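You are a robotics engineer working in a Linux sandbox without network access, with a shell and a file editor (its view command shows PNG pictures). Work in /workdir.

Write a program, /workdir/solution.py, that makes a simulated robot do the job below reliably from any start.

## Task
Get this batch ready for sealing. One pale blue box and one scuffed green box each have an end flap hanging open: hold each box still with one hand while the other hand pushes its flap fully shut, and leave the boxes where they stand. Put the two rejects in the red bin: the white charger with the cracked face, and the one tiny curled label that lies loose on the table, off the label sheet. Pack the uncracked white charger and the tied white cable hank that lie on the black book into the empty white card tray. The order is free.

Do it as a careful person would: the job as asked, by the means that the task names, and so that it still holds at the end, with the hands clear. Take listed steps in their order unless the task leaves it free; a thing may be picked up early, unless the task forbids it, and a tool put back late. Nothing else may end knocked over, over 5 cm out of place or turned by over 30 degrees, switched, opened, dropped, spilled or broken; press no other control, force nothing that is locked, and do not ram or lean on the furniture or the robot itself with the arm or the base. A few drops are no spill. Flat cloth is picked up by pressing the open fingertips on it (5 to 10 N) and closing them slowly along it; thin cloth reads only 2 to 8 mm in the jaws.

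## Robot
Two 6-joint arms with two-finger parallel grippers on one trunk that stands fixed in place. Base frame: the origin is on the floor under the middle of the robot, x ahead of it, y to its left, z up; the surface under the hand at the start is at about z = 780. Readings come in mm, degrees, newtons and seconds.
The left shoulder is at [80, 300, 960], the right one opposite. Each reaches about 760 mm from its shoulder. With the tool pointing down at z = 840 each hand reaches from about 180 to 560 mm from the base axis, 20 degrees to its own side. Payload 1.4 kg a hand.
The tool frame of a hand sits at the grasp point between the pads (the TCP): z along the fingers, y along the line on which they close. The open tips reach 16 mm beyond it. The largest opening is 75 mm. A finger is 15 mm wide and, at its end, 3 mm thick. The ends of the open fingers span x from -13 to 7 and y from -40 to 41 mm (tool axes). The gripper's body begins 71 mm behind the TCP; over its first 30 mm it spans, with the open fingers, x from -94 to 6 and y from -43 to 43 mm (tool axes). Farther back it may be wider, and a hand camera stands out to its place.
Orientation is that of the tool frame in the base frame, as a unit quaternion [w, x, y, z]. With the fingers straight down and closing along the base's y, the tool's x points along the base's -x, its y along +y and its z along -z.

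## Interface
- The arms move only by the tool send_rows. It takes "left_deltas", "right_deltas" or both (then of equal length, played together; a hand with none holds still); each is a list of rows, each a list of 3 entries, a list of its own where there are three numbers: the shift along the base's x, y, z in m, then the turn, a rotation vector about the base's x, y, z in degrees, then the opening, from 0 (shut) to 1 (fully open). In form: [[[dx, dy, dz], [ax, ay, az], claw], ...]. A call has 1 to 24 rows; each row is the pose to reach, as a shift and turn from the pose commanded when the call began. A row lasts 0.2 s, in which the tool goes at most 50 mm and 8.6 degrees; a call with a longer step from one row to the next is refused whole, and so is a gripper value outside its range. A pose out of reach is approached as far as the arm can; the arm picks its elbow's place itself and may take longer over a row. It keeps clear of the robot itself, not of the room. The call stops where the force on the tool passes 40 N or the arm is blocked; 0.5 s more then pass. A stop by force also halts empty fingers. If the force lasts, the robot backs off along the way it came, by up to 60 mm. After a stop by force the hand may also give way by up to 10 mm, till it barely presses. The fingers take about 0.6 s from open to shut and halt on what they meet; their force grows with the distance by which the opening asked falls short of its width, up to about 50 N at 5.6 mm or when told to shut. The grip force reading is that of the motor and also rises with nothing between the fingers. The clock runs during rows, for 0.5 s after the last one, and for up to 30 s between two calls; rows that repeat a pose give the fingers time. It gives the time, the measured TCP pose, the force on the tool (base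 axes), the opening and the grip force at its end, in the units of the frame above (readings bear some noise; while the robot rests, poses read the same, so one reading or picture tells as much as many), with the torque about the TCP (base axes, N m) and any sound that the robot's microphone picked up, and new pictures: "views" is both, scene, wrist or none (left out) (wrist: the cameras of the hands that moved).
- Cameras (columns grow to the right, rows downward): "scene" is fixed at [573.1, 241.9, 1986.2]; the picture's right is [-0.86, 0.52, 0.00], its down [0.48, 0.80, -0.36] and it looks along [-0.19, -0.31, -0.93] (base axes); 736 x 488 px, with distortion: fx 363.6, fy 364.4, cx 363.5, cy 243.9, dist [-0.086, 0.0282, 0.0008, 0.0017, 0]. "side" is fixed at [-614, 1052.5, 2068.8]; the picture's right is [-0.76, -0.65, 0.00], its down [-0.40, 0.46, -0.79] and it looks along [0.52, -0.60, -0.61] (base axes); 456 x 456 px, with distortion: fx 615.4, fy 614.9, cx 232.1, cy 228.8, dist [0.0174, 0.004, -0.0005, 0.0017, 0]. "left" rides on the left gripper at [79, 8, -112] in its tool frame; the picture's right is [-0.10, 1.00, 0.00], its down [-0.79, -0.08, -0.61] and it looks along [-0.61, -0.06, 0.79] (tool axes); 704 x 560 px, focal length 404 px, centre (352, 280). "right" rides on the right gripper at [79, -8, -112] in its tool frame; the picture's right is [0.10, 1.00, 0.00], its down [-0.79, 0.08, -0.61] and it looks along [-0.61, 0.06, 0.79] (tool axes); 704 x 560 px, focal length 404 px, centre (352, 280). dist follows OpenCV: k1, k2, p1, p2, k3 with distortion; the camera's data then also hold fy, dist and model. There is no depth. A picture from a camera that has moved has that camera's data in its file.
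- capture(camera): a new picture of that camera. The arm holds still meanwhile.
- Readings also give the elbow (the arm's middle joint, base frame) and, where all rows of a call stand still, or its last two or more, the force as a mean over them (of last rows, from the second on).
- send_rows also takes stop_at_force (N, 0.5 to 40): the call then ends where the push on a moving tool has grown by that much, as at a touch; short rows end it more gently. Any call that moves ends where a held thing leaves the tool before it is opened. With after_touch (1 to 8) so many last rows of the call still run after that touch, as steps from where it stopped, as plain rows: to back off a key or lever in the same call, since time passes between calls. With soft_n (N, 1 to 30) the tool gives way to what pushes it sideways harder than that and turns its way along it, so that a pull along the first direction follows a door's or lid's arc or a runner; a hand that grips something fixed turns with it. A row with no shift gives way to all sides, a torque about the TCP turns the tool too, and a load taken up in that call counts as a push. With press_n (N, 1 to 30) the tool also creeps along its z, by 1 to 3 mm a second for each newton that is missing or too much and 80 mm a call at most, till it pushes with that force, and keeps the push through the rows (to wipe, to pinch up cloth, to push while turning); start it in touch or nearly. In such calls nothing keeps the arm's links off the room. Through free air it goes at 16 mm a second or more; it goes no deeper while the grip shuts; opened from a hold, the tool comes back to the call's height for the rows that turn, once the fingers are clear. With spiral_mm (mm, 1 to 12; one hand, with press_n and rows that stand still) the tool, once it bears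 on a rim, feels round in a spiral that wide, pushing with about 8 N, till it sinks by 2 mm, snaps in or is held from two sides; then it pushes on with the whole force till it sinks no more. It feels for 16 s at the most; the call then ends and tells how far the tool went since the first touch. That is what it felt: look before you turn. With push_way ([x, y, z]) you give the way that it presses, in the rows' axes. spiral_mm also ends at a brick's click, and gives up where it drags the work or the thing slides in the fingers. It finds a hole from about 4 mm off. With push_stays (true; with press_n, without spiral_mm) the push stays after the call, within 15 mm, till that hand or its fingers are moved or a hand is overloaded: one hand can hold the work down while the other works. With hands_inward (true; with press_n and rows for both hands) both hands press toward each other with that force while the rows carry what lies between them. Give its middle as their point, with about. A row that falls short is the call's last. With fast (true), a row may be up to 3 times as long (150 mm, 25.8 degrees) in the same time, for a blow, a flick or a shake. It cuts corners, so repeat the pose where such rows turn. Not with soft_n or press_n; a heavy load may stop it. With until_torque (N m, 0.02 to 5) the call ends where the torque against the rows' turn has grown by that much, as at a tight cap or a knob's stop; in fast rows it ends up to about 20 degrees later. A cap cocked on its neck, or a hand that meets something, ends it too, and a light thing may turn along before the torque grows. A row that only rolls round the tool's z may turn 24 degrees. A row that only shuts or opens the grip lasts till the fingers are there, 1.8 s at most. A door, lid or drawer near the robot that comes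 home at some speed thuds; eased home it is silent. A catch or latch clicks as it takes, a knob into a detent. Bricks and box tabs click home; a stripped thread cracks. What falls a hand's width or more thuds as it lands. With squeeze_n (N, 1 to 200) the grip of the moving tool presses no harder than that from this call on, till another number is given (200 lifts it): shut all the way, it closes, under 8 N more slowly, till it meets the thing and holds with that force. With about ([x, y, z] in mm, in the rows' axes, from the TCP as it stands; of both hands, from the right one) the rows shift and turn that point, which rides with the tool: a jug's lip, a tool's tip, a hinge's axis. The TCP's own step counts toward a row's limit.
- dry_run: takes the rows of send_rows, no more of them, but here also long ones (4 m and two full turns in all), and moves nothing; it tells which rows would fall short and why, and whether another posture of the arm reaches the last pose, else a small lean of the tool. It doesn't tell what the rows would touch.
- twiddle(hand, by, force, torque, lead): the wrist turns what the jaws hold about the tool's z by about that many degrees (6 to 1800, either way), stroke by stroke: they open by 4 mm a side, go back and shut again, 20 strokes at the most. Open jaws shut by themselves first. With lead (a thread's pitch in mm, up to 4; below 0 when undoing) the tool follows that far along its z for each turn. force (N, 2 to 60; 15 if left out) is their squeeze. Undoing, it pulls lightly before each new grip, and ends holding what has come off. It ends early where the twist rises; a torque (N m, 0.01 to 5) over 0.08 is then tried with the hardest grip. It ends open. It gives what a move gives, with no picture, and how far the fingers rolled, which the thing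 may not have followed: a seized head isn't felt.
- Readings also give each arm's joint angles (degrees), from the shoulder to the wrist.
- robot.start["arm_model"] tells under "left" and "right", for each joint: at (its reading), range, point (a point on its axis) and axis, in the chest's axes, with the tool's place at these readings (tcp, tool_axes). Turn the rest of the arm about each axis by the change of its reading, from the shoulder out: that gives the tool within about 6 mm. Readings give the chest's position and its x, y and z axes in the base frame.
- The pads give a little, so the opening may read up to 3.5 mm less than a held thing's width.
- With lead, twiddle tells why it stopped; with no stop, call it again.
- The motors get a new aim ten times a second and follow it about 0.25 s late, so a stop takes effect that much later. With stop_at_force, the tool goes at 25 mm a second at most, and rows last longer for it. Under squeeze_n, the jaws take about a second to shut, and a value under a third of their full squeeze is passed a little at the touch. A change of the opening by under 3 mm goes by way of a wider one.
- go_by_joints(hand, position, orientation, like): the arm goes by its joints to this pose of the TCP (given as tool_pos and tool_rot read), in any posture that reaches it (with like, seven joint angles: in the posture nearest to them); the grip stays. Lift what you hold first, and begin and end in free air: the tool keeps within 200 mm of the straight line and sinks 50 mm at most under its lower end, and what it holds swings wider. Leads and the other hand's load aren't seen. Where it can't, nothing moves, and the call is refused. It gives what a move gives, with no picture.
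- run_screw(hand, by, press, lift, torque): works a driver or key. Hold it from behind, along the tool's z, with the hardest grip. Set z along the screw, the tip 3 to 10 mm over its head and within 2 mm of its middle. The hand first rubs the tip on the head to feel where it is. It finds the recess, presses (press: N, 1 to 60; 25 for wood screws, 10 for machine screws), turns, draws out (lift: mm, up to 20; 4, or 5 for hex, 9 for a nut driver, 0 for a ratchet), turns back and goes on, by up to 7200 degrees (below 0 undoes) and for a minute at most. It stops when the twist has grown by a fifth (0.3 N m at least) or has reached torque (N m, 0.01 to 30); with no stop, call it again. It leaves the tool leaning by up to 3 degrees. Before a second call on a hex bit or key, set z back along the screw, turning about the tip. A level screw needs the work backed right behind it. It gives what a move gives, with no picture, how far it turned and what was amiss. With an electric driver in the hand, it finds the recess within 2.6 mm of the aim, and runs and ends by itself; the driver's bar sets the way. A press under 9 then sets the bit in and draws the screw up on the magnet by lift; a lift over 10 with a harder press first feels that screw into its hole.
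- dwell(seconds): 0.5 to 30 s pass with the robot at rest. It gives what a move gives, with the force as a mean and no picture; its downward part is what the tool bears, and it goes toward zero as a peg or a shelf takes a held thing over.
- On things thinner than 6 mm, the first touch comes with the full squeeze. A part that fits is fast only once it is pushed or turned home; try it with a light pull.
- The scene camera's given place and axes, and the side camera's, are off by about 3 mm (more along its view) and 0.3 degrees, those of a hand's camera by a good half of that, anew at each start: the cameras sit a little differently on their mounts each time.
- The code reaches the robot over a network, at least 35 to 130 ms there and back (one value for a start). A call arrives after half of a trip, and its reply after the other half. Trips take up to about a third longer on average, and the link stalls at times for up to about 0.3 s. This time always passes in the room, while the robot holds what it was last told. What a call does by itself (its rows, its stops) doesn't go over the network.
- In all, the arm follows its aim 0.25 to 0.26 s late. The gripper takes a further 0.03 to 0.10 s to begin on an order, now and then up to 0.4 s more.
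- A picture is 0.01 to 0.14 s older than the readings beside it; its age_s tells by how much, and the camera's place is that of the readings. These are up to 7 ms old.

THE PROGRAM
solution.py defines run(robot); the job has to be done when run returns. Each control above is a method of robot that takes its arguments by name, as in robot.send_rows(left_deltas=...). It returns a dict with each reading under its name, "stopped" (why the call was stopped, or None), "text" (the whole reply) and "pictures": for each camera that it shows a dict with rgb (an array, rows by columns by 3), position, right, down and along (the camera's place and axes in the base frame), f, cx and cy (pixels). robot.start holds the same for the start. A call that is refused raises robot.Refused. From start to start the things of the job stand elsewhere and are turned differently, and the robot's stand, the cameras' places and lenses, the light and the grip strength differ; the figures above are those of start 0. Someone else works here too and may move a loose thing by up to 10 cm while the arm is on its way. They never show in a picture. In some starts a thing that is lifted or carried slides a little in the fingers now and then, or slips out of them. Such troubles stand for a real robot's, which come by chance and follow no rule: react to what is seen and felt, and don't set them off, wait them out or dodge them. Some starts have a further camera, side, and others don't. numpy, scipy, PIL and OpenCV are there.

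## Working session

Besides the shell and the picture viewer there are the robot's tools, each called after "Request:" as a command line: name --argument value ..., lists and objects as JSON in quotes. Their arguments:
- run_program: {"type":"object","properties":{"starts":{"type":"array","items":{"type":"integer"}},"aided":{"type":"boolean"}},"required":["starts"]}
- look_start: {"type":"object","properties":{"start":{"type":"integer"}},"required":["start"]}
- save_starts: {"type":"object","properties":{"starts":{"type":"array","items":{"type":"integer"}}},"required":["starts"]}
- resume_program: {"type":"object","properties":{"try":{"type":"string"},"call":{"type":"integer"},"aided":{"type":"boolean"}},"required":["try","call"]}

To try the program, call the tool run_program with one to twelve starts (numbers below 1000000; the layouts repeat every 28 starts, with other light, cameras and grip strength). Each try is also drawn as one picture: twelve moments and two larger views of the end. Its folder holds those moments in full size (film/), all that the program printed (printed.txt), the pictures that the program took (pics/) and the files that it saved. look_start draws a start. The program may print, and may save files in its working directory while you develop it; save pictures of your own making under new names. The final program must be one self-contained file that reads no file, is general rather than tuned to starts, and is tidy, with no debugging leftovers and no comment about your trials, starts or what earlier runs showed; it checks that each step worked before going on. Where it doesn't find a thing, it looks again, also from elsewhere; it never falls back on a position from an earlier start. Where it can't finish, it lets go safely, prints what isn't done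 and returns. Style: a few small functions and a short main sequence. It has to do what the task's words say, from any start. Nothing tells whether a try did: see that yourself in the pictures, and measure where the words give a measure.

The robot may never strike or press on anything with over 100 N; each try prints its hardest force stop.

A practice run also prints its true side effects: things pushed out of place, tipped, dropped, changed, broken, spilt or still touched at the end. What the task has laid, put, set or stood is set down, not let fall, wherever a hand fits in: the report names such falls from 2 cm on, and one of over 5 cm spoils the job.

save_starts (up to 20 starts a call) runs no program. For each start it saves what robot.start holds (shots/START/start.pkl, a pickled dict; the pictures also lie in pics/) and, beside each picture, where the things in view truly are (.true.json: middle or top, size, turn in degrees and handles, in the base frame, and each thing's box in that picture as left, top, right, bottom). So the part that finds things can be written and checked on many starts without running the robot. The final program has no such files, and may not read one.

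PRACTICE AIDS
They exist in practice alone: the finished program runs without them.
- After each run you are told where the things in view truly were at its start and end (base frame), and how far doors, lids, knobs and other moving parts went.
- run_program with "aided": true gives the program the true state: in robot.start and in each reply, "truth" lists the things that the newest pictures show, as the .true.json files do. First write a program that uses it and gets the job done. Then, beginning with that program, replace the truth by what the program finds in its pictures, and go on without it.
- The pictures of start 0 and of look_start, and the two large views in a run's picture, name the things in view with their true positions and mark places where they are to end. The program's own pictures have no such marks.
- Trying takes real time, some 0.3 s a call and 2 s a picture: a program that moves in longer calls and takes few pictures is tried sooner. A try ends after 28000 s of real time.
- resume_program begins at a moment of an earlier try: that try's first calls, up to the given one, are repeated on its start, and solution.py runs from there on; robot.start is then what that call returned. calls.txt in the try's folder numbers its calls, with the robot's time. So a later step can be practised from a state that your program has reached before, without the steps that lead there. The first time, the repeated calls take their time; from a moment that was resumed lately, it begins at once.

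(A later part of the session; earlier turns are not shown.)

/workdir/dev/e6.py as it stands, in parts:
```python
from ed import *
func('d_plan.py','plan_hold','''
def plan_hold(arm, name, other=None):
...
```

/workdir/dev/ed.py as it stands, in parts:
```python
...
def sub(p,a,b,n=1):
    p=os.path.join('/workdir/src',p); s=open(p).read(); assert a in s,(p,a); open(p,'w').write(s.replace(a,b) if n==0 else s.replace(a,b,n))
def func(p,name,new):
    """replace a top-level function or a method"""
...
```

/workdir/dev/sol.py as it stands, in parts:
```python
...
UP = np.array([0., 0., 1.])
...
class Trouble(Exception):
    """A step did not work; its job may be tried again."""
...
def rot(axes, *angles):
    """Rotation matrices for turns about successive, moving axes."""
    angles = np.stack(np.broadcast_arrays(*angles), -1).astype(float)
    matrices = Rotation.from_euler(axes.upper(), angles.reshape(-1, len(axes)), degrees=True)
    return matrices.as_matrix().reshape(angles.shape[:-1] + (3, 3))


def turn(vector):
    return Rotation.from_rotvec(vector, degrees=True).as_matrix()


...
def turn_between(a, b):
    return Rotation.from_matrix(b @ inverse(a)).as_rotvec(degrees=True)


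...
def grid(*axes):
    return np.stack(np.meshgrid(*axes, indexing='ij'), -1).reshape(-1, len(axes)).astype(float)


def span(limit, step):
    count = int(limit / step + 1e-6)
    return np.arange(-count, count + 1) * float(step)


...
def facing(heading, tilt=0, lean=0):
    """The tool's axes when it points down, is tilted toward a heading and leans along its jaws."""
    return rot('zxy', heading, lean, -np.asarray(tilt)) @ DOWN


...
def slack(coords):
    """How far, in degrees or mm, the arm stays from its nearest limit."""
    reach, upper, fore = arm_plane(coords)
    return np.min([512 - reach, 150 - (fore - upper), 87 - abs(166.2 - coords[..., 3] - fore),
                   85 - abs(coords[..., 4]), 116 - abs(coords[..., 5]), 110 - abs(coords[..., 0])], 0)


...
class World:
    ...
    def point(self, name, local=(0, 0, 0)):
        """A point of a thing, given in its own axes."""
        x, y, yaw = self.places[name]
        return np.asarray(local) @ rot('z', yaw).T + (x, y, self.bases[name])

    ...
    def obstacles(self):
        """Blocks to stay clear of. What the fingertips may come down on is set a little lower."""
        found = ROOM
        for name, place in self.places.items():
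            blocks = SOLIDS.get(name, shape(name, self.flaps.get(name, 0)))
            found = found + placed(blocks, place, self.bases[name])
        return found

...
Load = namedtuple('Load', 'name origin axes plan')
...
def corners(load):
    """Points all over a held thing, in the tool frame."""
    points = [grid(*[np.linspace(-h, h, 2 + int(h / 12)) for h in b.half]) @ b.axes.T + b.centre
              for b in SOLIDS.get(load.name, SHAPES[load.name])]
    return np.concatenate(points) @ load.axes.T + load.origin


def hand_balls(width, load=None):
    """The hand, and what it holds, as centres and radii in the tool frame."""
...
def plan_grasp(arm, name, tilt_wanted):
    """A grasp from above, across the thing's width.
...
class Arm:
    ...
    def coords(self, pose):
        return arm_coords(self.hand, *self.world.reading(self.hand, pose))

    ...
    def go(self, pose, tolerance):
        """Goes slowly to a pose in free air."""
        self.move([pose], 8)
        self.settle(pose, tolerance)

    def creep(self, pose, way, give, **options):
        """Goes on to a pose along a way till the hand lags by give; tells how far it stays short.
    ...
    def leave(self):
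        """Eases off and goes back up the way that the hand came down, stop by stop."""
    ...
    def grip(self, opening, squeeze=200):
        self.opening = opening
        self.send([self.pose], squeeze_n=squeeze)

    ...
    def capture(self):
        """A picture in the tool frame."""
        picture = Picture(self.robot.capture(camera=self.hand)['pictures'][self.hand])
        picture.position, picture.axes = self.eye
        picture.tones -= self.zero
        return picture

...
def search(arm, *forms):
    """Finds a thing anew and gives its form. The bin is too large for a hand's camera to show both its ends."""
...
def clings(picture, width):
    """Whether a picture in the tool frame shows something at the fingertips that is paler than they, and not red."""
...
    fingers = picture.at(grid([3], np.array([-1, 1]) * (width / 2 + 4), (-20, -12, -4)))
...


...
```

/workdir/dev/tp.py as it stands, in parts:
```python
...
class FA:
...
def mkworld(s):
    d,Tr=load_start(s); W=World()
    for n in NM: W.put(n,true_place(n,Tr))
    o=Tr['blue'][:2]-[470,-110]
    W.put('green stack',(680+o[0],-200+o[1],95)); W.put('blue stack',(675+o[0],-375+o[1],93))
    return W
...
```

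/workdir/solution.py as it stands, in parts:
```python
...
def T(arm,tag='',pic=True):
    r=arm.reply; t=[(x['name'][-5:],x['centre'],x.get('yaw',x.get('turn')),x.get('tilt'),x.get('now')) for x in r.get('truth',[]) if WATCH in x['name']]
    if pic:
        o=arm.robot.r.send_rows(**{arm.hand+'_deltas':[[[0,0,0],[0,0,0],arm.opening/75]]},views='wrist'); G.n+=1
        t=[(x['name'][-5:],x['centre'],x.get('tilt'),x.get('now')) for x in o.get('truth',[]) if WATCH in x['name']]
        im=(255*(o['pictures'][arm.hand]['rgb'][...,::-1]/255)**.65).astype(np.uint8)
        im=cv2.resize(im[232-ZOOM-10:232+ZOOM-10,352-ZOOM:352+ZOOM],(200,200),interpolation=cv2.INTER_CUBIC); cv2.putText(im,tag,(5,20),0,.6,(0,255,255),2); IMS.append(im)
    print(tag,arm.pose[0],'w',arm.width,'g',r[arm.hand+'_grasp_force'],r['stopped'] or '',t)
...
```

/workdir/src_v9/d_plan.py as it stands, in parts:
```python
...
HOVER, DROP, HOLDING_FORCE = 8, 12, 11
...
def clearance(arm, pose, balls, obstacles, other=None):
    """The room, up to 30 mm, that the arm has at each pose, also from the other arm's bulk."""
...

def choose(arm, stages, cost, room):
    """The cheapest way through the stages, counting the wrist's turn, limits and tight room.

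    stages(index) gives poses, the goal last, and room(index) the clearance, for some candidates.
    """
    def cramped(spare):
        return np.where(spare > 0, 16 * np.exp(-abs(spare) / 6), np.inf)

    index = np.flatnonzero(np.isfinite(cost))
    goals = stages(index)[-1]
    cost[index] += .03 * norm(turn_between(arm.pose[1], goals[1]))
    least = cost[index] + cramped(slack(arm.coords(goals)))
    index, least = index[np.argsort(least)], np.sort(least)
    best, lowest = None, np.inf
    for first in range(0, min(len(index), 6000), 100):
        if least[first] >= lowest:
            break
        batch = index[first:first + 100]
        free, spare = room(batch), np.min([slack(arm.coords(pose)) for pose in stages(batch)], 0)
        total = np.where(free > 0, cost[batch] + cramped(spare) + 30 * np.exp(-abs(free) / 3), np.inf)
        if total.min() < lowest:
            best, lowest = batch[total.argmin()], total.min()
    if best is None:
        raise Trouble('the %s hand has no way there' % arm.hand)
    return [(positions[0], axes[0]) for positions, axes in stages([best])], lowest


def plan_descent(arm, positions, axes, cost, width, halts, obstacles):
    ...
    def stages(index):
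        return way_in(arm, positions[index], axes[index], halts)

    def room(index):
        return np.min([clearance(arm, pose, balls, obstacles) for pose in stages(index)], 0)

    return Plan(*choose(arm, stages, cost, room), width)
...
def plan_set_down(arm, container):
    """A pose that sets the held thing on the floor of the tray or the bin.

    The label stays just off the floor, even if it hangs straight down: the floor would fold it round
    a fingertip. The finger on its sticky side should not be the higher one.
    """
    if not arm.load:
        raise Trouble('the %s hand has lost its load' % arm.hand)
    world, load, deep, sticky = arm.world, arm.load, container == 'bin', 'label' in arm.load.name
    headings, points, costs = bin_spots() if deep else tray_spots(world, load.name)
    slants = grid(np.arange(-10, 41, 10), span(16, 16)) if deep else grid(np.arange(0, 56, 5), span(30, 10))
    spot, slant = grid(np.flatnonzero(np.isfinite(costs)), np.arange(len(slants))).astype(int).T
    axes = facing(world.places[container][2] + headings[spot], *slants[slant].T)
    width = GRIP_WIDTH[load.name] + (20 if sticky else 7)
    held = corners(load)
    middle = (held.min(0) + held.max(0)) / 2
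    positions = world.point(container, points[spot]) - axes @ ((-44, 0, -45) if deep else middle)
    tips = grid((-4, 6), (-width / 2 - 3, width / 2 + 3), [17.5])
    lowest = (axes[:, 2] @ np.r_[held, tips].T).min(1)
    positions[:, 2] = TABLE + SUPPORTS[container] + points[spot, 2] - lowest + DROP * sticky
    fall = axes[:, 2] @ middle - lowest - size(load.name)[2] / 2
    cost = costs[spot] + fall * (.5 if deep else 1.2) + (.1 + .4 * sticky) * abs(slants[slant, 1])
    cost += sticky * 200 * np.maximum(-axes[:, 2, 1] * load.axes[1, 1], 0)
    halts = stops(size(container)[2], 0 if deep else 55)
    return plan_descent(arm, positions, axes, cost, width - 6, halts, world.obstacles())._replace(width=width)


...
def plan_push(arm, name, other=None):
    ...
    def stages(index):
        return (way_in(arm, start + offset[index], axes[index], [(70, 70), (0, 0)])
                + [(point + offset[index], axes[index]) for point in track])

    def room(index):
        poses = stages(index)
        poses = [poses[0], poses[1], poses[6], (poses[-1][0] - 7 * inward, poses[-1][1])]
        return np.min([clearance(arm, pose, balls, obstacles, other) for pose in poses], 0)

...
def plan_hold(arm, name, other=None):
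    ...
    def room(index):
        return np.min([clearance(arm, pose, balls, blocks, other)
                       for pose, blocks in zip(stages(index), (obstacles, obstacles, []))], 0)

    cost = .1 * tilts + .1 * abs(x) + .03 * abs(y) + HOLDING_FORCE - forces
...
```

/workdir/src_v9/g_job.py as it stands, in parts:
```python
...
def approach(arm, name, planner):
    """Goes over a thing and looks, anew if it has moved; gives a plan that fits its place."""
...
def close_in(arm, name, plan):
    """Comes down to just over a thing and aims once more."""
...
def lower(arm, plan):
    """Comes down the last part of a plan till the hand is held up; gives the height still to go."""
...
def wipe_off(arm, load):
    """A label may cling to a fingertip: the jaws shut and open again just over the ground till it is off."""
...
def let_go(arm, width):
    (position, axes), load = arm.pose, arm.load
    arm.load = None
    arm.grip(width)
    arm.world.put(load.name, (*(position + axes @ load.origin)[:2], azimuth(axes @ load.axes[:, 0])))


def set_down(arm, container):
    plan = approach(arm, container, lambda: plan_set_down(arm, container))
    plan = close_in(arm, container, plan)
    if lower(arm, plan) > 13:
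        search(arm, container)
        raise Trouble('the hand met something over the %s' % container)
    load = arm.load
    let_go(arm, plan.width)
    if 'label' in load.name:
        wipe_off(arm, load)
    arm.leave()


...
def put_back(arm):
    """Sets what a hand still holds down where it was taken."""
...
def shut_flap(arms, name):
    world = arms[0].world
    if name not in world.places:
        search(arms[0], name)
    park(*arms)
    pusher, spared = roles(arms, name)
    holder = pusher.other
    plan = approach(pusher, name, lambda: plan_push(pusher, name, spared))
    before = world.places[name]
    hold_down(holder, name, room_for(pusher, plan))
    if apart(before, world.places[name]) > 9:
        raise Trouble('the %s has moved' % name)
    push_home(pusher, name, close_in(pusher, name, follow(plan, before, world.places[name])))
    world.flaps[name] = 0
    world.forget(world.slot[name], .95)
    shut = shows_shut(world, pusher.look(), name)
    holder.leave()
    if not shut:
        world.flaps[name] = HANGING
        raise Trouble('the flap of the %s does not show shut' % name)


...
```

```bash
cd /workdir; cat src/f_find.py; cat dev/tp.py; cat dev/wrap.py
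```

```text
# ---------------------------------------------------------------- finding

TABLE_AREA = np.array([(220, -740, -190), (820, 640, 190)])
SURVEY = {'left': (('book', 0), ('tray', -40), ('green box', 30), ('blue box', -20)),
          'right': (('blue box', 30), ('green box', -30), ('cracked charger', 40), ('bin', -20))}
# The likeness from which a thing counts as seen, and under which a container counts as gone.
SEEN = {'blue box': .42, 'green box': .42, 'blue stack': .3, 'green stack': .3, 'book': .42, 'sheet': .42,
        'tray': .45, 'bin': .6, 'hank': .38, 'label': .58, 'label bent over': .8, 'label face down': .8,
        **dict.fromkeys(FORMS['charger'] + FORMS['cracked charger'], .48)}
GONE = {'tray': .28, 'bin': .6}


def apart(a, b):
    """How far two places differ, a degree counting like a millimetre."""
    return max(norm(a[:2] - b[:2]), abs(wrap(a[2] - b[2])))


def may_lie_on(name, under):
    return name in GRIP_WIDTH and under in (('bin',) if name in REJECTS else ('book', 'tray'))


def best_place(world, picture, name, area):
    """Where in an area a thing shows best, off the other things, and how well."""
    def allowed(points):
        if name in FLAPS:
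            return np.max([norm(points - root(hand)[:2]) for hand in SIDE], 0) < 735
        others = [other for other in world.places if other != name and not may_lie_on(name, other)
                  and not may_lie_on(other, name)]
        return np.all([points[:, 0] > 200] + [world.beside(other, points) > 3 for other in others], 0)

    if name == 'bin':
        return locate_bin(picture, area)
    if name in FLAPS and name in world.places:
        area = np.c_[area[:, :2], around(world.places[name], 0, min(np.ptp(area[:, 2]) / 2, 60))[:, 2]]
    place, score = locate(picture, name, area, partial(world.support, name), world.flaps.get(name, 0), allowed)
    if name in world.places and name not in ONE_WAY:
        place[2] = world.places[name][2] + wrap(place[2] - world.places[name][2], 180)
    return place, score


def find(world, picture, name, area, strictness=1.):
    """Takes a thing's place from a picture; tells whether it shows there."""
    place, score = best_place(world, picture, name, area)
    seen = score > strictness * SEEN[name]
    if seen:
        world.put(name, place)
    return seen


def in_place(world, picture, name):
    """Whether a landmark shows where it stood. Where it clearly shows better, it gets its new place."""
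    known = world.places[name]
    there = best_place(world, picture, name, around(known, 7, 4))[1]
    place, score = best_place(world, picture, name, around(known, 120, 45))
    moved = apart(place, known) > 8 and score > max(SEEN[name], there + (.05 if name == 'bin' else .12))
    if moved:
        world.put(name, place)
    world.forget(world.slot[name], .98)
    return not moved and there > GONE.get(name, -1)


def scene_picture(robot, world):
    """A picture of the scene camera, its pose corrected, and that pose for any error."""
    picture = Picture(robot.capture(camera='scene')['pictures']['scene'])
    picture.tones -= table_tone([picture])
    position, axes = picture.position, picture.axes

    def aim(error):
        return position + error[3:], turn(error[:3]) @ axes

    picture.position, picture.axes = aim(world.state[world.slot['scene']])
    return picture, aim


def overview(robot, world):
    """Finds the larger things in a picture of the scene camera."""
    picture, aim = scene_picture(robot, world)
    for name in ('blue box', 'green box', 'blue stack', 'green stack', 'book', 'sheet', 'tray', 'bin'):
        find(world, picture, name, TABLE_AREA)
    world.observe(picture, 'scene', aim)
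    return picture


def survey(arm):
    """Looks at the landmarks from several sides, to learn the arm's errors and its camera's."""
    world, shots = arm.world, []
    for name, twist in SURVEY[arm.hand]:
        if name in world.places:
            with suppress(Trouble):
                arm.travel(plan_view(arm, world.point(name), twist), 75)
            shots.append((arm.capture(), arm.reading, name))
    mean = copy.copy(shots[0][0])
    mean.tones = np.mean([picture.tones for picture, *_ in shots], 0)
    arm.eye = arm.eye[0] + mount_shift(arm.hand, mean), arm.eye[1]
    for picture, reading, _ in shots:
        world.observe(picture, arm.hand, arm.frame(picture, reading))
    arm.zero = table_tone([picture for picture, *_ in shots])
    for picture, _, name in shots:
        picture.tones -= arm.zero
        if name in LANDMARKS:
            in_place(world, picture, name)
    return shots[0][0]


def sight(arm, name, close=False):
    """Looks from where the hand is and updates a thing's place; tells whether it may still be there."""
    world = arm.world
    if name not in LANDMARKS:
        picture, place = arm.look(), world.places[name]
        return (world.screened(name, picture.position)
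                or not close and find(world, picture, name, around(place, 120))
                or find(world, picture, name, around(place, 20 if close else 6, 25), .6))
    picture = arm.capture()
    aim = arm.frame(picture, arm.reading)
    steady = arm.other.preload is not None or in_place(world, picture, name)
    world.observe(picture, arm.hand, aim)
    return steady


def hints(arm, name):
    """Points to look at for a thing: where it was, what the scene camera shows, then all over."""
    world = arm.world
    if name in world.places:
        yield world.places[name][:2]
    elif world.trace is not None:
        yield world.trace
    if may_lie_on(name, 'book') and 'book' in world.places:
        yield from world.point('book', grid([0], (-55, 55), [0]))[:, :2]
    park(arm, arm.other)
    picture = scene_picture(arm.robot, world)[0]
    if 'label' in name:
        others = set(world.places) - {name}
        yield from [point for point in specks(picture, TABLE_AREA)
                    if not any(world.beside(other, point[None])[0] < 8 for other in others)][:6]
    else:
        yield best_place(world, picture, name, TABLE_AREA)[0][:2]
    if may_lie_on(name, 'bin') and 'bin' in world.places and world.trace is not None:
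        yield from world.point('bin', grid([0], (-60, 60), [0]))[:, :2]
    yield from grid((380, 560), np.arange(550, -250, -180) * SIDE[arm.hand])


def look_for(arm, forms, point):
    """Looks at a point, and once more at a doubtful find. Gives the form that shows, if one does."""
    world = arm.world
    for _ in range(2):
        arm.travel(plan_view(arm, np.r_[point, TABLE]), 75)
        picture = arm.look()
        fits = {form: best_place(world, picture, form, around(point, 130)) for form in forms}
        form = max(fits, key=lambda form: fits[form][1] / SEEN[form])
        place, score = fits[form]
        fell_here = world.trace is not None and norm(place[:2] - world.trace) < 60
        if score > SEEN[form] * (.85 if fell_here else 1):
            world.put(form, place)
            return form
        if score < .8 * SEEN[form] or norm(place[:2] - point) < 20:
            break
        point = place[:2]
    return None


def search(arm, *forms):
    """Finds a thing anew and gives its form. The bin is too large for a hand's camera to show both its ends."""
    if forms == ('bin',):
        park(arm, arm.other)
        if find(arm.world, scene_picture(arm.robot, arm.world)[0], 'bin', TABLE_AREA):
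            return 'bin'
    for point in hints(arm, forms[0]):
        with suppress(Trouble):
            if form := look_for(arm, forms, point):
                return form
    raise Missing('the %s was not found' % forms[0])


def stayed_behind(world, picture, name, place):
    """Whether a thing still shows where it was to be taken from. A missed pinch bends the label over."""
    return (find(world, picture, name, around(place, 30))
            or 'label' in name and find(world, picture, 'label bent over', around(place, 10, 30), .7))


def lies_there(world, picture, name, container):
    """Whether something stands out from the red of the bin, or the tray's even floor, where a thing should lie."""
    xs, ys = (span(max(half + 4, 30 * (container == 'bin'), 20), 1) for half in size(name)[:2])
    points = world.point(name, grid(xs, ys, [size(name)[2] / 2]))
    tones = picture.at(points).reshape(len(xs), len(ys), 3)
    if container == 'bin':
        walls, least = BIN_WALLS[1:], size(name)[:2].prod() / 4
        odd = (tones[..., 2].ravel() < .25) & (world.beside('bin', points) < -5)
    else:
        walls, least = [wall._replace(half=wall.half + 6) for wall in SOLIDS[container]], 30
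        odd = norm(tones - gaussian_filter(tones, (3, 3, 0))).ravel() > .15
    for wall in placed(walls, world.places[container]):
        odd &= ~hidden(points, picture.position, wall)
    return odd.sum() > least


def clings(picture, width):
    """Whether a picture in the tool frame shows something at the fingertips that is paler than they, and not red."""
    tones = picture.at(grid(span(11, 1) - 1, span(width / 2 + 14, 1), [TIP[2]]))
    fingers = picture.at(grid([3], np.array([-1, 1]) * (width / 2 + 4), (-20, -12, -4)))
    return ((tones[:, 2] < .4) & (tones[:, 0] > np.median(fingers[:, 0]) + .45)).sum() > 20


def shows_shut(world, picture, name):
    """Whether a box's colour covers its end up to the top, and nothing of the table before it."""
    half_x, half_y, top = size(name)
    rows = [(-half_y - 7, 0)] + [(-half_y, z) for z in np.linspace(top / 2, top - 5, 4)]
    tones = picture.at(world.point(name, [grid(span(half_x - 10, 3), [y], [z]) for y, z in rows]))
    alike = match(tones, np.array(SHAPES[name][0].colour))
    coloured = (alike > .2).sum(1) > (alike <= .2).sum(1)
    return coloured[1:].all() and not coloured[0]
from tv import *
import sys
class FA:
    coords=Arm.coords; posed=Arm.posed
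    def __init__(s,w,h): s.world=w; s.hand=h; s.load=None; s.pose=arm_pose(h,np.array([0,300,150,10,0,0.]))
def mkworld(s):
    d,Tr=load_start(s); W=World()
    for n in NM: W.put(n,true_place(n,Tr))
    o=Tr['blue'][:2]-[470,-110]
    W.put('green stack',(680+o[0],-200+o[1],95)); W.put('blue stack',(675+o[0],-375+o[1],93))
    return W
def desc(a,pl,k=-1):
    p,R=pl.poses[k]; e=Rotation.from_matrix(R@DOWN).as_euler('ZXY',degrees=True)
    return 'c%.0f h%.0f t%.0f l%.0f z%.0f sl%.0f rm%.0f'%(pl.cost,e[0],-e[2],e[1],p[2],min(slack(a.coords(q)) for q in pl.poses),min(clearance(a,(p[None],R[None]),hand_balls(pl.width,a.load),a.world.obstacles())[0] for p,R in pl.poses))
def carry(W,h,n,c):
    a=FA(W,h); out=n[:5]+': '
    try:
        g=plan_grasp(a,n,tilt_for(W,h,c)); out+=desc(a,g)
        p,R=g.poses[-1]; a.load=Load(n,(W.point(n)-p)@R,R.T@rot('z',W.places[n][2]),None); del W.places[n]; a.pose=g.poses[0]
        q=plan_set_down(a,c); out+=' > '+desc(a,q)
        p,R=q.poses[-1]; A=R@a.load.axes; out+=' d%.0f'%np.degrees(np.arccos(min(A[2,2],1)))
        W.put(n,np.r_[(p+R@a.load.origin)[:2],azimuth(A[:,0])])
    except Trouble as t: out+=' !!! '+str(t)
    return out
def flap(W,n):
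    a,b=FA(W,'left'),FA(W,'right'); a.other=b; b.other=a; a.berth=b.berth=int(os.environ.get('B',2))
    try:
        p,sp=roles((a,b),n); x=plan_push(p,n,sp); y=plan_hold(p.other,n,room_for(p,x)); r=n[:5]+' '+p.hand[0]+' '+desc(p,x,-1)+' hold '+desc(p.other,y)
    except Trouble: r=n+' !!!'
    W.flaps[n]=0
    return r
import os
if __name__=='__main__':
  for s in (map(int,sys.argv[2:]) if sys.argv[2:] else [s for s in range(28) if s!=17]):
    W=mkworld(s); t0=time.time(); m=sys.argv[1]; o=[]
    if 'b' in m: o+=[carry(W,'right',n,'bin') for n in('cracked charger','label')]
    if 'l' in m: o+=[carry(W,'right',n,'bin') for n in('label','cracked charger')]
    if 't' in m: o+=[carry(W,'left',n,'tray') for n in('charger','hank')]
    if 'f' in m: o+=[flap(W,n) for n in FLAPS]
    print(s,' | '.join(o),'%.0fs'%(time.time()-t0),flush=True)


# ================= dev wrapper
import time, pickle, traceback
np.set_printoptions(precision=1, suppress=True, linewidth=220)
G = type('G', (), dict(n=0, clock=0, depth=0, looks=[], shots=[], rgb=None, arms={}))
def log(*a):
    print(*a, file=open('log.txt', 'a'))
class Proxy:
    def __init__(s, r): s.r = r; s.start = r.start; s.Refused = r.Refused
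    def capture(s, **k):
        G.n += 1; G.shots.append(G.n); o = s.r.capture(**k); G.rgb = o['pictures'][k['camera']]; return o
    def send_rows(s, **k):
        G.n += 1; o = s.r.send_rows(**k); G.clock = o['clock']; return o
_pinit = Picture.__init__
def pinit(s, d):
    _pinit(s, d); s.rgb = d['rgb']; s.n = G.n
Picture.__init__ = pinit
_send = Arm.send
def send(s, poses, step=45, **o):
    poses = list(poses); h = s.hand; G.arms[h] = s
    try: r = _send(s, poses, step, **o)
    except Trouble:
        log('   %3d LOST' % G.n, s.pose[0], s.width, s.reply['stopped'], s.reply['text'][-300:] if not s.reply['stopped'] else ''); raise
    extra = [l[:200] for l in s.reply['text'].split('\n') if not l.startswith(('left_', 'right_', 'chest', 'clock', 'left joints', 'right joints', 'truth'))]
    log('   %3d %5.1f' % (G.n, G.clock), h[0], len(poses), poses[-1][0], 'err', s.pose[0] - poses[-1][0], '%.1f' % norm(turn_between(s.pose[1], poses[-1][1])), 'F', np.array(s.reply[h + '_ft_force']), *(('H', s.other.pose[0], np.array(s.reply[s.other.hand + '_ft_force'])) if s.other.preload else ()), 'w', s.width, 'G' if o else '', extra or '')
    return r
Arm.send = send
def draw(im, pic, blocks, col, k=1):
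    for b in blocks:
        if (b.centre - pic.position) @ pic.axes[:, 2] < 50 + .3 * b.half.max(): continue
        m, p, o, t = edges(b, 1000)
        for a, c in zip(m - p, m + p):
            u = pic.project(np.array([a, c]) @ b.axes.T + b.centre) * k
            cv2.line(im, tuple((u[0] * 8 - 4).astype(int)), tuple((u[1] * 8 - 4).astype(int)), col, 1, cv2.LINE_AA, 3)
def overlay(w, pic, cam):
    im = (255 * (pic.rgb[..., ::-1] / 255) ** .75).astype(np.uint8).copy()
    for n in w.places: draw(im, pic, w.blocks(n), (0, 255, 255) if n in LANDMARKS else (255, 0, 255))
    a = G.arms.get(cam)
    if a and a.load:
        p, R = a.pose
        draw(im, pic, [b._replace(centre=p + R @ (a.load.origin + a.load.axes @ b.centre), axes=R @ a.load.axes @ b.axes) for b in SHAPES[a.load.name]], (0, 255, 0))
    cv2.imwrite('v%03d.jpg' % pic.n, im[:400] if cam != 'scene' else im); pic.cam = cam
_obs = World.observe
def obs(w, pic, cam, aim):
    sh = []; ff = w.fine_fit; p0, a0 = aim(w.state[w.slot[cam]])
    def spy(*a):
        o = ff(*a); sh.append((o[2], len(a[1]))); return o
    w.fine_fit = spy; ok = _obs(w, pic, cam, aim); del w.fine_fit
    at = np.array([0, 0, 140. if cam != 'scene' else 1200])
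    log('  look', pic.n, cam, ok, '%.2f/%d' % (sh[-1] if sh else (0, 0)), 'jump', pic.position + pic.axes @ at - p0 - a0 @ at, '%.1f' % norm(turn_between(a0, pic.axes)))
    overlay(w, pic, cam); a = G.arms.get(cam)
    G.looks.append(dict(n=pic.n, k=G.shots.index(pic.n), cam=cam, position=pic.position, axes=pic.axes, world=copy.deepcopy(w.__dict__), arm=a and {k: v for k, v in a.__dict__.items() if k in ('hand', 'load', 'opening', 'zero', 'reading', 'width', 'eye')}))
    return ok
World.observe = obs
_bp = best_place
def best_place(w, pic, name, area):
    t = time.process_time(); o = _bp(w, pic, name, area)
    log('  best', pic.n, name, o[0], '%.2f' % o[1], 'd', o[0] - w.places[name] if name in w.places else '', '%.1fs' % (time.process_time() - t)); return o
_find = find
def find(w, pic, *a):
    o = _find(w, pic, *a)
    if hasattr(pic, 'cam'): overlay(w, pic, pic.cam)
    return o
def traced(name):
    f = globals()[name]
    def g(*a, **k):
        t = time.process_time(); tag = [x if isinstance(x, str) else x.hand for x in a if isinstance(x, (str, Arm))]
        if name in ('survey', 'search', 'pick_up', 'set_down', 'shut_flap', 'put_back', 'hold_down', 'push_home'): log('>', name, *tag, '@%d' % G.n)
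        try: o = f(*a, **k)
        except Trouble as e:
            log('!!', name, *tag, e); raise
        if isinstance(o, Plan):
            p, R = o.poses[-1]; e = Rotation.from_matrix(R @ DOWN).as_euler('ZXY', degrees=True)
            log('  ' + name, *tag, p, 'head %.0f tilt %.0f lean %.0f w %.0f cost %.0f slack %.0f' % (e[0], -e[2], e[1], o.width, o.cost, min(slack(a[0].coords(q)) for q in o.poses)), '%.1fs' % (time.process_time() - t))
        if name in ('mount_shift', 'lies_there', 'shows_shut', 'lower', 'in_place', 'clings'): log('  =' + name, o)
        return o
    globals()[name] = g
for n_ in TRACED if 'TRACED' in globals() else ('mount_shift', 'survey', 'search', 'pick_up', 'set_down', 'shut_flap', 'put_back', 'hold_down', 'push_home', 'clings', 'lies_there', 'shows_shut', 'lower', 'in_place', 'plan_route', 'plan_grasp', 'plan_set_down', 'plan_push', 'plan_hold'): traced(n_)
_run = run
def run(robot):
    try: _run(Proxy(robot))
    except Exception:
        log(traceback.format_exc()); print(traceback.format_exc()[-600:])
    log('END calls', G.n, 'clock', G.clock, 'cpu %.0f' % time.process_time())
    for l in G.looks:
        if l['arm'] and l['arm']['load']: l['arm']['load'] = tuple(l['arm']['load'])[:3] + (None,)
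    pickle.dump(G.looks, open('looks.pkl', 'wb'))
ONLY = None
_attempt = attempt
def attempt(arms, job, *a):
    if ONLY and not any(x in ONLY for x in a if isinstance(x, str)): return None
    return _attempt(arms, job, *a)
```

```bash
cd /workdir; for v in 7 8; do echo "== v$v"; sed -n '/^def wipe_off/,/^def check_inside/p;/^def let_go/,/^def set_down/p' src_v$v/g_job.py | head -70; grep -n "DROP" src_v$v/*.py; done; ls; ls runs 2>/dev/null | tail -3; ls -d tries/* 2>/dev/null | tail -12
```

```text
== v7
def wipe_off(arm, load):
    """A label may cling to a pad: the open fingers touch the ground, and take it again if it still does."""
    position, axes = arm.pose
    arm.send([(position - 11 * UP, axes)], 4.5)
    arm.move([(position + 45 * UP, axes)], 8)
    arm.settle((position + 45 * UP, axes), 6)
    if clings(arm.capture(), arm.width):
        arm.grip(0, 2)
        arm.load = load
        raise Trouble('the label clings to a finger')


def let_go(arm, width):
def let_go(arm, width):
    (position, axes), load = arm.pose, arm.load
    (position, axes), load = arm.pose, arm.load
    arm.load = None
    arm.load = None
    arm.grip(width)
    arm.grip(width)
    if 'label' in load.name:
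    if 'label' in load.name:
        wipe_off(arm, load)
        wipe_off(arm, load)
    arm.world.put(load.name, (*(position + axes @ load.origin)[:2], azimuth(axes @ load.axes[:, 0])))
    arm.world.put(load.name, (*(position + axes @ load.origin)[:2], azimuth(axes @ load.axes[:, 0])))
    arm.leave()
    arm.leave()




def set_down(arm, container):
def set_down(arm, container):
    plan = approach(arm, container, lambda: plan_set_down(arm, container))
    plan = close_in(arm, container, plan)
    if lower(arm, plan) > 13:
        search(arm, container)
        raise Trouble('the hand met something over the %s' % container)
    let_go(arm, plan.width)


def check_inside(arm, name, container):
== v8
def wipe_off(arm, load):
    """A label may cling to a pad: the open fingers touch the ground, and take it again if it still does."""
    position, axes = arm.pose
    arm.send([(position - 11 * UP, axes)], 4.5)
    arm.move([(position + 45 * UP, axes)], 8)
    arm.settle((position + 45 * UP, axes), 6)
    if clings(arm.capture(), arm.width):
        arm.grip(0, 2)
        arm.load = load
        raise Trouble('the label clings to a finger')


def let_go(arm, width):
def let_go(arm, width):
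    (position, axes), load = arm.pose, arm.load
    (position, axes), load = arm.pose, arm.load
    arm.load = None
    arm.load = None
    arm.grip(width)
    arm.grip(width)
    if 'label' in load.name:
    if 'label' in load.name:
        wipe_off(arm, load)
        wipe_off(arm, load)
    arm.world.put(load.name, (*(position + axes @ load.origin)[:2], azimuth(axes @ load.axes[:, 0])))
    arm.world.put(load.name, (*(position + axes @ load.origin)[:2], azimuth(axes @ load.axes[:, 0])))
    arm.leave()
    arm.leave()




def set_down(arm, container):
def set_down(arm, container):
    plan = approach(arm, container, lambda: plan_set_down(arm, container))
    plan = close_in(arm, container, plan)
    if lower(arm, plan) > 13:
        search(arm, container)
        raise Trouble('the hand met something over the %s' % container)
    let_go(arm, plan.width)


def check_inside(arm, name, container):
dev
m.png
m0.png
m1.png
m2.png
m3.png
m4.png
pics
runs
shots
solution.py
src
src_v1
src_v2
src_v3
src_v4
src_v5
src_v6
src_v7
src_v8
src_v9
start0
tab.py
071_start178
072_start0
073_start178
```

```bash
cd /workdir/dev && cat > e1.py <<'EOF'
from ed import *
sub('d_plan.py', '''def choose(arm, stages, cost, room):''', '''def in_between(poses):
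    """The poses at each third of the way from one of these to the next."""
    return [(a[0] + share * (b[0] - a[0]), turn(share * turn_between(a[1], b[1])) @ a[1])
            for a, b in zip(poses, poses[1:]) for share in (1 / 3, 2 / 3)]


def choose(arm, stages, cost, room):''')
sub('d_plan.py', '''        return np.min([clearance(arm, pose, balls, obstacles) for pose in stages(index)], 0)
''', '''        poses = stages(index)
        return np.min([clearance(arm, pose, balls, obstacles) for pose in poses + in_between(poses[:3])], 0)
''')
sub('d_plan.py', '''        poses = [poses[0], poses[1], poses[6], (poses[-1][0] - 7 * inward, poses[-1][1])]
''', '''        poses = [*poses[:2], *in_between(poses[:2]), poses[6], (poses[-1][0] - 7 * inward, poses[-1][1])]
''')
sub('d_plan.py', '''        return np.min([clearance(arm, pose, balls, blocks, other)
                       for pose, blocks in zip(stages(index), (obstacles, obstacles, []))], 0)
''', '''        *poses, beyond = stages(index)
        return np.min([clearance(arm, pose, balls, obstacles, other) for pose in poses + in_between(poses)]
                      + [clearance(arm, beyond, balls, [], other)], 0)
''')
func('g_job.py', 'wipe_off', '''def wipe_off(arm):
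    """A label may cling to a finger: the open fingers touch the floor, then shut and open there till it is off."""
    (position, axes), width = arm.pose, arm.opening
    arm.creep((position - (DROP + 8) * UP, axes), -UP, 12)
    for _ in range(6):
        arm.go((position + 40 * UP, axes), 6)
        if not clings(arm.capture(), arm.width):
            return
        arm.go((position - DROP * UP, axes), 2.5)
        arm.grip(0)
        arm.grip(width)
''')
sub('g_job.py', '''    load = arm.load
    let_go(arm, plan.width)
    if 'label' in load.name:
        wipe_off(arm, load)
''', '''    sticky = 'label' in arm.load.name
    let_go(arm, plan.width)
    if sticky:
        wipe_off(arm)
''')
sub('g_job.py', '''    world = arms[0].world
    if name not in world.places:
        search(arms[0], name)
''', '''    world = arms[0].world
    for arm in arms:
        if arm.load:
            put_back(arm)
    if name not in world.places:
        search(arms[0], name)
''')
EOF
python3 e1.py && sh mk.sh; nproc; (for l in "0 1 4" "6 10 13" "11 12 15" "16 18 19"; do python3 tp.py ltf $l > /tmp/tp_$(echo $l | tr ' ' _).txt 2>&1 & done; wait); cat /tmp/tp_*.txt | cut -c1-700
```

```text
2
0 label: c4 h90 t-0 l0 z801 sl29 rm9 > c6 h39 t-0 l0 z817 sl8 rm12 d0 | crack: c13 h-55 t35 l0 z800 sl43 rm8 > c13 h-51 t-0 l0 z818 sl8 rm9 d35 | charg: c5 h70 t5 l0 z812 sl19 rm8 > c-9 h5 t5 l0 z801 sl16 rm3 d0 | hank: c3 h3 t5 l0 z812 sl27 rm8 > c6 h5 t5 l0 z800 sl11 rm6 d0 | blue  l c11 h-80 t25 l20 z831 sl47 rm-0 hold c11 h89 t38 l6 z811 sl21 rm-27 | green r c9 h90 t50 l0 z801 sl27 rm-1 hold c3 h-0 t-1 l3 z809 sl22 rm-16 178s
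1 label: c5 h90 t-0 l0 z801 sl20 rm9 > c48 h-57 t30 l0 z832 sl15 rm3 d30 | crack: c13 h9 t25 l-4 z802 sl25 rm8 > c39 h-147 t-10 l16 z825 sl2 rm3 d40 | charg: c5 h-59 t20 l0 z813 sl16 rm8 > c-10 h9 t20 l0 z802 sl25 rm4 d0 | hank: c4 h23 t20 l0 z813 sl20 rm8 > c7 h3 t20 l-10 z803 sl23 rm5 d10 | blue  l c8 h0 t50 l-10 z829 sl31 rm-1 hold c12 h73 t37 l7 z801 sl20 rm-19 | green r c9 h10 t25 l20 z803 sl45 rm-1 hold c4 h-0 t6 l4 z798 sl21 rm-17 143s
4 label: c5 h90 t-0 l0 z801 sl21 rm9 > c13 h-36 t10 l0 z818 sl8 rm6 d10 | crack: c13 h-105 t20 l0 z800 sl10 rm8 > c12 h-116 t20 l16 z810 sl12 rm5 d16 | charg: c3 h16 t30 l0 z813 sl41 rm8 > c-8 h21 t35 l0 z803 sl22 rm2 d5 | hank: c5 h-79 t30 l0 z813 sl24 rm8 > c15 h21 t30 l-20 z804 sl28 rm3 d20 | blue  l c10 h0 t50 l-20 z828 sl18 rm-1 hold c10 h58 t36 l7 z798 sl39 rm-30 | green r c9 h10 t15 l30 z803 sl47 rm-1 hold c5 h-15 t9 l3 z792 sl22 rm-17 150s
11 label: c10 h-100 t-0 l0 z801 sl24 rm8 > c5 h-94 t-0 l0 z817 sl9 rm14 d0 | crack: c8 h66 t15 l0 z800 sl33 rm8 > c17 h76 t-0 l0 z810 sl5 rm3 d15 | charg: c3 h15 t5 l0 z812 sl22 rm8 > c-8 h-87 t5 l0 z801 sl15 rm3 d0 | hank: c3 h24 t5 l0 z812 sl22 rm8 > c10 h-87 t5 l10 z802 sl25 rm6 d10 | blue  l c11 h-80 t25 l20 z831 sl44 rm-0 hold c13 h73 t37 l6 z811 sl33 rm-19 | green r c10 h90 t50 l0 z801 sl25 rm-1 hold c3 h-0 t3 l4 z806 sl23 rm-17 180s
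12 label: c4 h90 t-0 l0 z801 sl29 rm9 > c5 h89 t-10 l0 z817 sl9 rm17 d10 | crack: c4 h10 t5 l0 z799 sl21 rm8 > c12 h-91 t-10 l0 z810 sl9 rm9 d15 | charg: c4 h-1 t10 l0 z813 sl20 rm8 > c-11 h27 t10 l0 z802 sl23 rm3 d0 | hank: c5 h-82 t5 l0 z812 sl25 rm8 > c9 h27 t5 l0 z800 sl10 rm6 d0 | blue  l c11 h-80 t25 l20 z831 sl47 rm-0 hold c11 h89 t38 l6 z811 sl21 rm-27 | green r c9 h90 t50 l0 z801 sl27 rm-1 hold c3 h-0 t-1 l3 z809 sl22 rm-16 180s
15 label: c5 h90 t-0 l0 z801 sl20 rm9 > c6 h37 t-0 l0 z817 sl9 rm12 d0 | crack: c9 h-110 t-0 l0 z799 sl8 rm8 > c10 h-53 t-10 l0 z807 sl9 rm9 d10 | charg: c3 h-33 t30 l0 z813 sl43 rm8 > c-5 h24 t35 l0 z803 sl17 rm4 d5 | hank: c6 h-74 t30 l0 z813 sl14 rm8 > c16 h30 t30 l-20 z804 sl21 rm3 d20 | blue  l c8 h0 t50 l-10 z829 sl31 rm-1 hold c12 h73 t37 l7 z801 sl20 rm-19 | green r c9 h10 t25 l20 z803 sl45 rm-1 hold c4 h-0 t6 l4 z798 sl21 rm-17 128s
16 label: c5 h-90 t-0 l0 z801 sl19 rm9 > c5 h24 t30 l0 z818 sl26 rm17 d30 | crack: c18 h53 t20 l-8 z805 sl14 rm8 > c7 h24 t20 l0 z812 sl20 rm7 d8 | charg: c9 h101 t20 l0 z813 sl8 rm8 > c-9 h5 t20 l0 z802 sl21 rm4 d0 | hank: c3 h6 t20 l0 z813 sl32 rm8 > c7 h-1 t20 l-10 z803 sl19 rm5 d10 | blue  l c8 h0 t50 l0 z829 sl44 rm-1 hold c12 h72 t40 l8 z791 sl39 rm-14 | green r c9 h10 t25 l20 z803 sl55 rm-1 hold c3 h-0 t2 l2 z804 sl21 rm-15 132s
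18 label: c12 h-90 t15 l0 z802 sl30 rm9 > c5 h-89 t-0 l0 z819 sl9 rm12 d15 | crack: c14 h-101 t-0 l8 z804 sl23 rm7 > c12 h1 t-0 l0 z811 sl9 rm7 d8 | charg: c4 h-67 t20 l0 z813 sl27 rm8 > c-10 h-4 t20 l0 z802 sl23 rm4 d0 | hank: c6 h-96 t20 l0 z813 sl17 rm8 > c9 h-10 t20 l-10 z803 sl20 rm5 d10 | blue  l c11 h-70 t35 l20 z830 sl35 rm-0 hold c9 h-75 t2 l-5 z827 sl12 rm-20 | green r c10 h10 t15 l30 z803 sl27 rm-1 hold c4 h-0 t3 l4 z803 sl19 rm-15 174s
19 label: c5 h90 t-0 l0 z801 sl20 rm9 > c7 h-5 t-0 l0 z817 sl8 rm12 d0 | crack: c18 h13 t15 l-8 z805 sl8 rm8 > c9 h-95 t20 l0 z813 sl14 rm9 d9 | charg: c3 h-33 t30 l0 z813 sl45 rm8 > c-6 h-14 t30 l0 z802 sl26 rm4 d0 | hank: c3 h4 t30 l0 z813 sl51 rm8 > c19 h-8 t30 l0 z801 sl21 rm-1 d0 | blue  l c8 h0 t50 l-10 z829 sl31 rm-1 hold c12 h73 t37 l7 z801 sl20 rm-19 | green r c9 h10 t25 l20 z803 sl45 rm-1 hold c4 h-0 t6 l4 z798 sl21 rm-17 151s
6 label: c4 h90 t-0 l0 z801 sl25 rm9 > c24 h64 t-10 l-16 z818 sl3 rm9 d19 | crack: c9 h-19 t25 l0 z800 sl45 rm8 > c16 h-116 t30 l16 z811 sl8 rm8 d17 | charg: c3 h8 t35 l0 z813 sl52 rm8 > c-5 h-10 t35 l0 z801 sl30 rm4 d0 | hank: c5 h-79 t35 l-0 z813 sl25 rm8 > c20 h-28 t35 l0 z801 sl26 rm-1 d0 | blue  l c12 h-50 t45 l20 z829 sl28 rm-1 hold c10 h74 t37 l6 z810 sl25 rm-31 | green r c9 h10 t15 l30 z803 sl40 rm-1 hold c4 h-0 t11 l5 z797 sl25 rm-17 190s
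10 label: c15 h70 t-0 l0 z801 sl14 rm7 > c5 h53 t-0 l0 z817 sl9 rm12 d0 | crack: c17 h-105 t-5 l4 z802 sl5 rm8 > c9 h-37 t-0 l0 z809 sl9 rm9 d6 | charg: c3 h14 t20 l0 z813 sl38 rm8 > c-8 h-77 t20 l0 z802 sl16 rm2 d0 | hank: c17 h87 t20 l-8 z816 sl10 rm6 > c15 h-77 t20 l10 z806 sl12 rm5 d18 | blue  l c8 h0 t50 l0 z829 sl44 rm-1 hold c12 h72 t40 l8 z791 sl39 rm-14 | green r c9 h10 t25 l20 z803 sl55 rm-1 hold c3 h-0 t2 l2 z804 sl21 rm-15 147s
13 label: c9 h80 t-0 l0 z801 sl19 rm8 > c18 h85 t-10 l-16 z818 sl11 rm6 d19 | crack: c19 h-1 t15 l-12 z807 sl16 rm7 > c20 h95 t-10 l-16 z822 sl7 rm4 d25 | charg: c8 h91 t45 l0 z812 sl11 rm8 > c2 h4 t50 l0 z802 sl21 rm3 d5 | hank: c4 h-12 t45 l-0 z812 sl50 rm8 > c28 h-8 t55 l0 z806 sl20 rm-1 d10 | blue  l c8 h0 t50 l-10 z829 sl31 rm-1 hold c12 h73 t37 l7 z801 sl20 rm-19 | green r c9 h10 t25 l20 z803 sl45 rm-1 hold c4 h-0 t6 l4 z798 sl21 rm-17 143s
```

```bash
cd /workdir/dev && cat > e2.py <<'EOF'
from ed import *
sub('d_plan.py', ''' + points[spot, 2] - lowest + DROP * sticky
''', ''' + points[spot, 2] - lowest
''')
sub('d_plan.py', '''    The label stays just off the floor, even if it hangs straight down: the floor would fold it round
    a fingertip. The finger on its sticky side should not be the higher one.
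''', '''    The finger on the label's sticky side should not be the higher one.
''')
func('g_job.py', 'lower', '''def lower(arm, plan, spare=0):
    """Comes down the last part of a plan, but for a spare height, till the hand is held up; tells what is left."""
    *poses, (position, axes) = arm.way_down = plan.poses
    for pose in poses[2:] + [(position + spare * UP, axes)]:
        if arm.creep(pose, -UP, 28, stop_at_force=22) > 6:
            break
    return arm.pose[0][2] - position[2] - spare
''')
func('g_job.py', 'set_down', '''def set_down(arm, container):
    """The label is let go just over the floor, which would else fold it round a fingertip."""
    plan = approach(arm, container, lambda: plan_set_down(arm, container))
    plan, sticky = close_in(arm, container, plan), 'label' in arm.load.name
    if lower(arm, plan, DROP * sticky) > 13:
        search(arm, container)
        raise Trouble('the hand met something over the %s' % container)
    let_go(arm, plan.width)
    if sticky:
        wipe_off(arm)
    arm.leave()
''')
EOF
python3 e2.py && sh mk.sh; grep -n "way_down" ../src/*.py; (for l in "1 4" "6 13"; do python3 tp.py l $l > /tmp/tq_$(echo $l | tr ' ' _).txt 2>&1 & done; wait); cat /tmp/tq_*.txt | cut -c1-700
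```

```text
../src/e_arm.py:9:        self.way_down, self.preload, self.berth = [], None, 2
../src/e_arm.py:124:        while self.way_down:
../src/e_arm.py:125:            *self.way_down, pose = self.way_down
../src/g_job.py:26:    arm.way_down = plan.poses[:2]
../src/g_job.py:36:    *poses, (position, axes) = arm.way_down = plan.poses
1 label: c5 h90 t-0 l0 z801 sl20 rm9 > c79 h-57 t30 l0 z840 sl12 rm10 d30 | crack: c13 h9 t25 l-4 z802 sl25 rm8 > c39 h-147 t-10 l16 z825 sl2 rm3 d40 10s
4 label: c5 h90 t-0 l0 z801 sl21 rm9 > c16 h54 t-10 l-16 z806 sl13 rm10 d19 | crack: c13 h-105 t20 l0 z800 sl10 rm8 > c12 h-116 t20 l16 z810 sl12 rm5 d16 8s
6 label: c4 h90 t-0 l0 z801 sl25 rm9 > c21 h64 t-10 l-16 z806 sl6 rm9 d19 | crack: c9 h-19 t25 l0 z800 sl45 rm8 > c17 h-116 t30 l16 z811 sl8 rm8 d17 8s
13 label: c9 h80 t-0 l0 z801 sl19 rm8 > c17 h85 t-10 l-16 z806 sl14 rm6 d19 | crack: c19 h-1 t15 l-12 z807 sl16 rm7 > c20 h95 t-10 l-16 z822 sl7 rm4 d25 7s
```

```bash
cd /workdir/dev && cat > t1.py <<'EOF'
from tp import *
import tp, tv
W=mkworld(1); print({k:np.round(v) for k,v in W.places.items() if k in('bin','label','cracked charger','blue box','green box')})
a=FA(W,'right'); n='label'
g=plan_grasp(a,n,0); p,R=g.poses[-1]; a.load=Load(n,(W.point(n)-p)@R,R.T@rot('z',W.places[n][2]),None); del W.places[n]; a.pose=g.poses[0]
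print(a.load.axes.round(2))
load=a.load; held=corners(load); width=32
res=[]
for drop in (0,7,14):
  c=grid(np.arange(0,360,10),np.arange(-20,51,10),span(32,8),span(20,10),span(75,15))
  axes=facing(W.places['bin'][2]+c[:,0],c[:,1],c[:,2])
  pos=W.point('bin',np.c_[c[:,3:],0*c[:,0]])-axes@(-44,0,-45)
  tips = grid((-4, 6), (-width / 2 - 3, width / 2 + 3), [17.5])
  pos[:,2]=784+drop-(axes[:,2]@np.r_[held,tips].T).min(1)
  sl=slack(a.coords((pos,axes))); ok=np.flatnonzero(sl>0)
  rm=np.concatenate([clearance(a,(pos[i],axes[i]),hand_balls(26,load),W.obstacles()) for i in np.array_split(ok,len(ok)//500+1)])
  good=ok[rm>0]; print(drop,len(ok),len(good))
  sc=np.minimum(rm[rm>0],sl[good]); o=np.argsort(-sc)[:8]
  for i in o: print('  ',c[good[i]],'rm %.0f sl %.0f'%(rm[rm>0][i],sl[good[i]]), 'stk %.2f'%(-axes[good[i],2,1]*load.axes[1,1]))
  if drop==0 and len(good)>20: break
EOF
time python3 t1.py
```

```text
{'blue box': array([ 570., -160.,  -90.]), 'green box': array([420.,  10.,   0.]), 'bin': array([ 548., -615.,  123.]), 'cracked charger': array([ 606., -420.,  -81.]), 'label': array([ 476., -300.,  -90.])}
[[ 1. -0.  0.]
 [-0. -1.  0.]
 [ 0.  0. -1.]]
0 30402 206
   [260.  50. -16. -10. -75.] rm 11 sl 30 stk -0.28
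   [250.  40. -16. -20. -75.] rm 10 sl 19 stk -0.28
   [260.  50.  -8. -10. -75.] rm 9 sl 16 stk -0.14
   [260.  40. -16. -10. -75.] rm 8 sl 17 stk -0.28
   [100.  10.  24. -20.  30.] rm 8 sl 8 stk 0.41
   [250.  50.  -8. -20. -75.] rm 8 sl 24 stk -0.14
   [260.  40. -16. -20. -75.] rm 7 sl 8 stk -0.28
   [ 90. -10.  24. -20.  30.] rm 8 sl 7 stk 0.41
real	0m11.306s
user	0m20.890s
sys	0m0.156s
```

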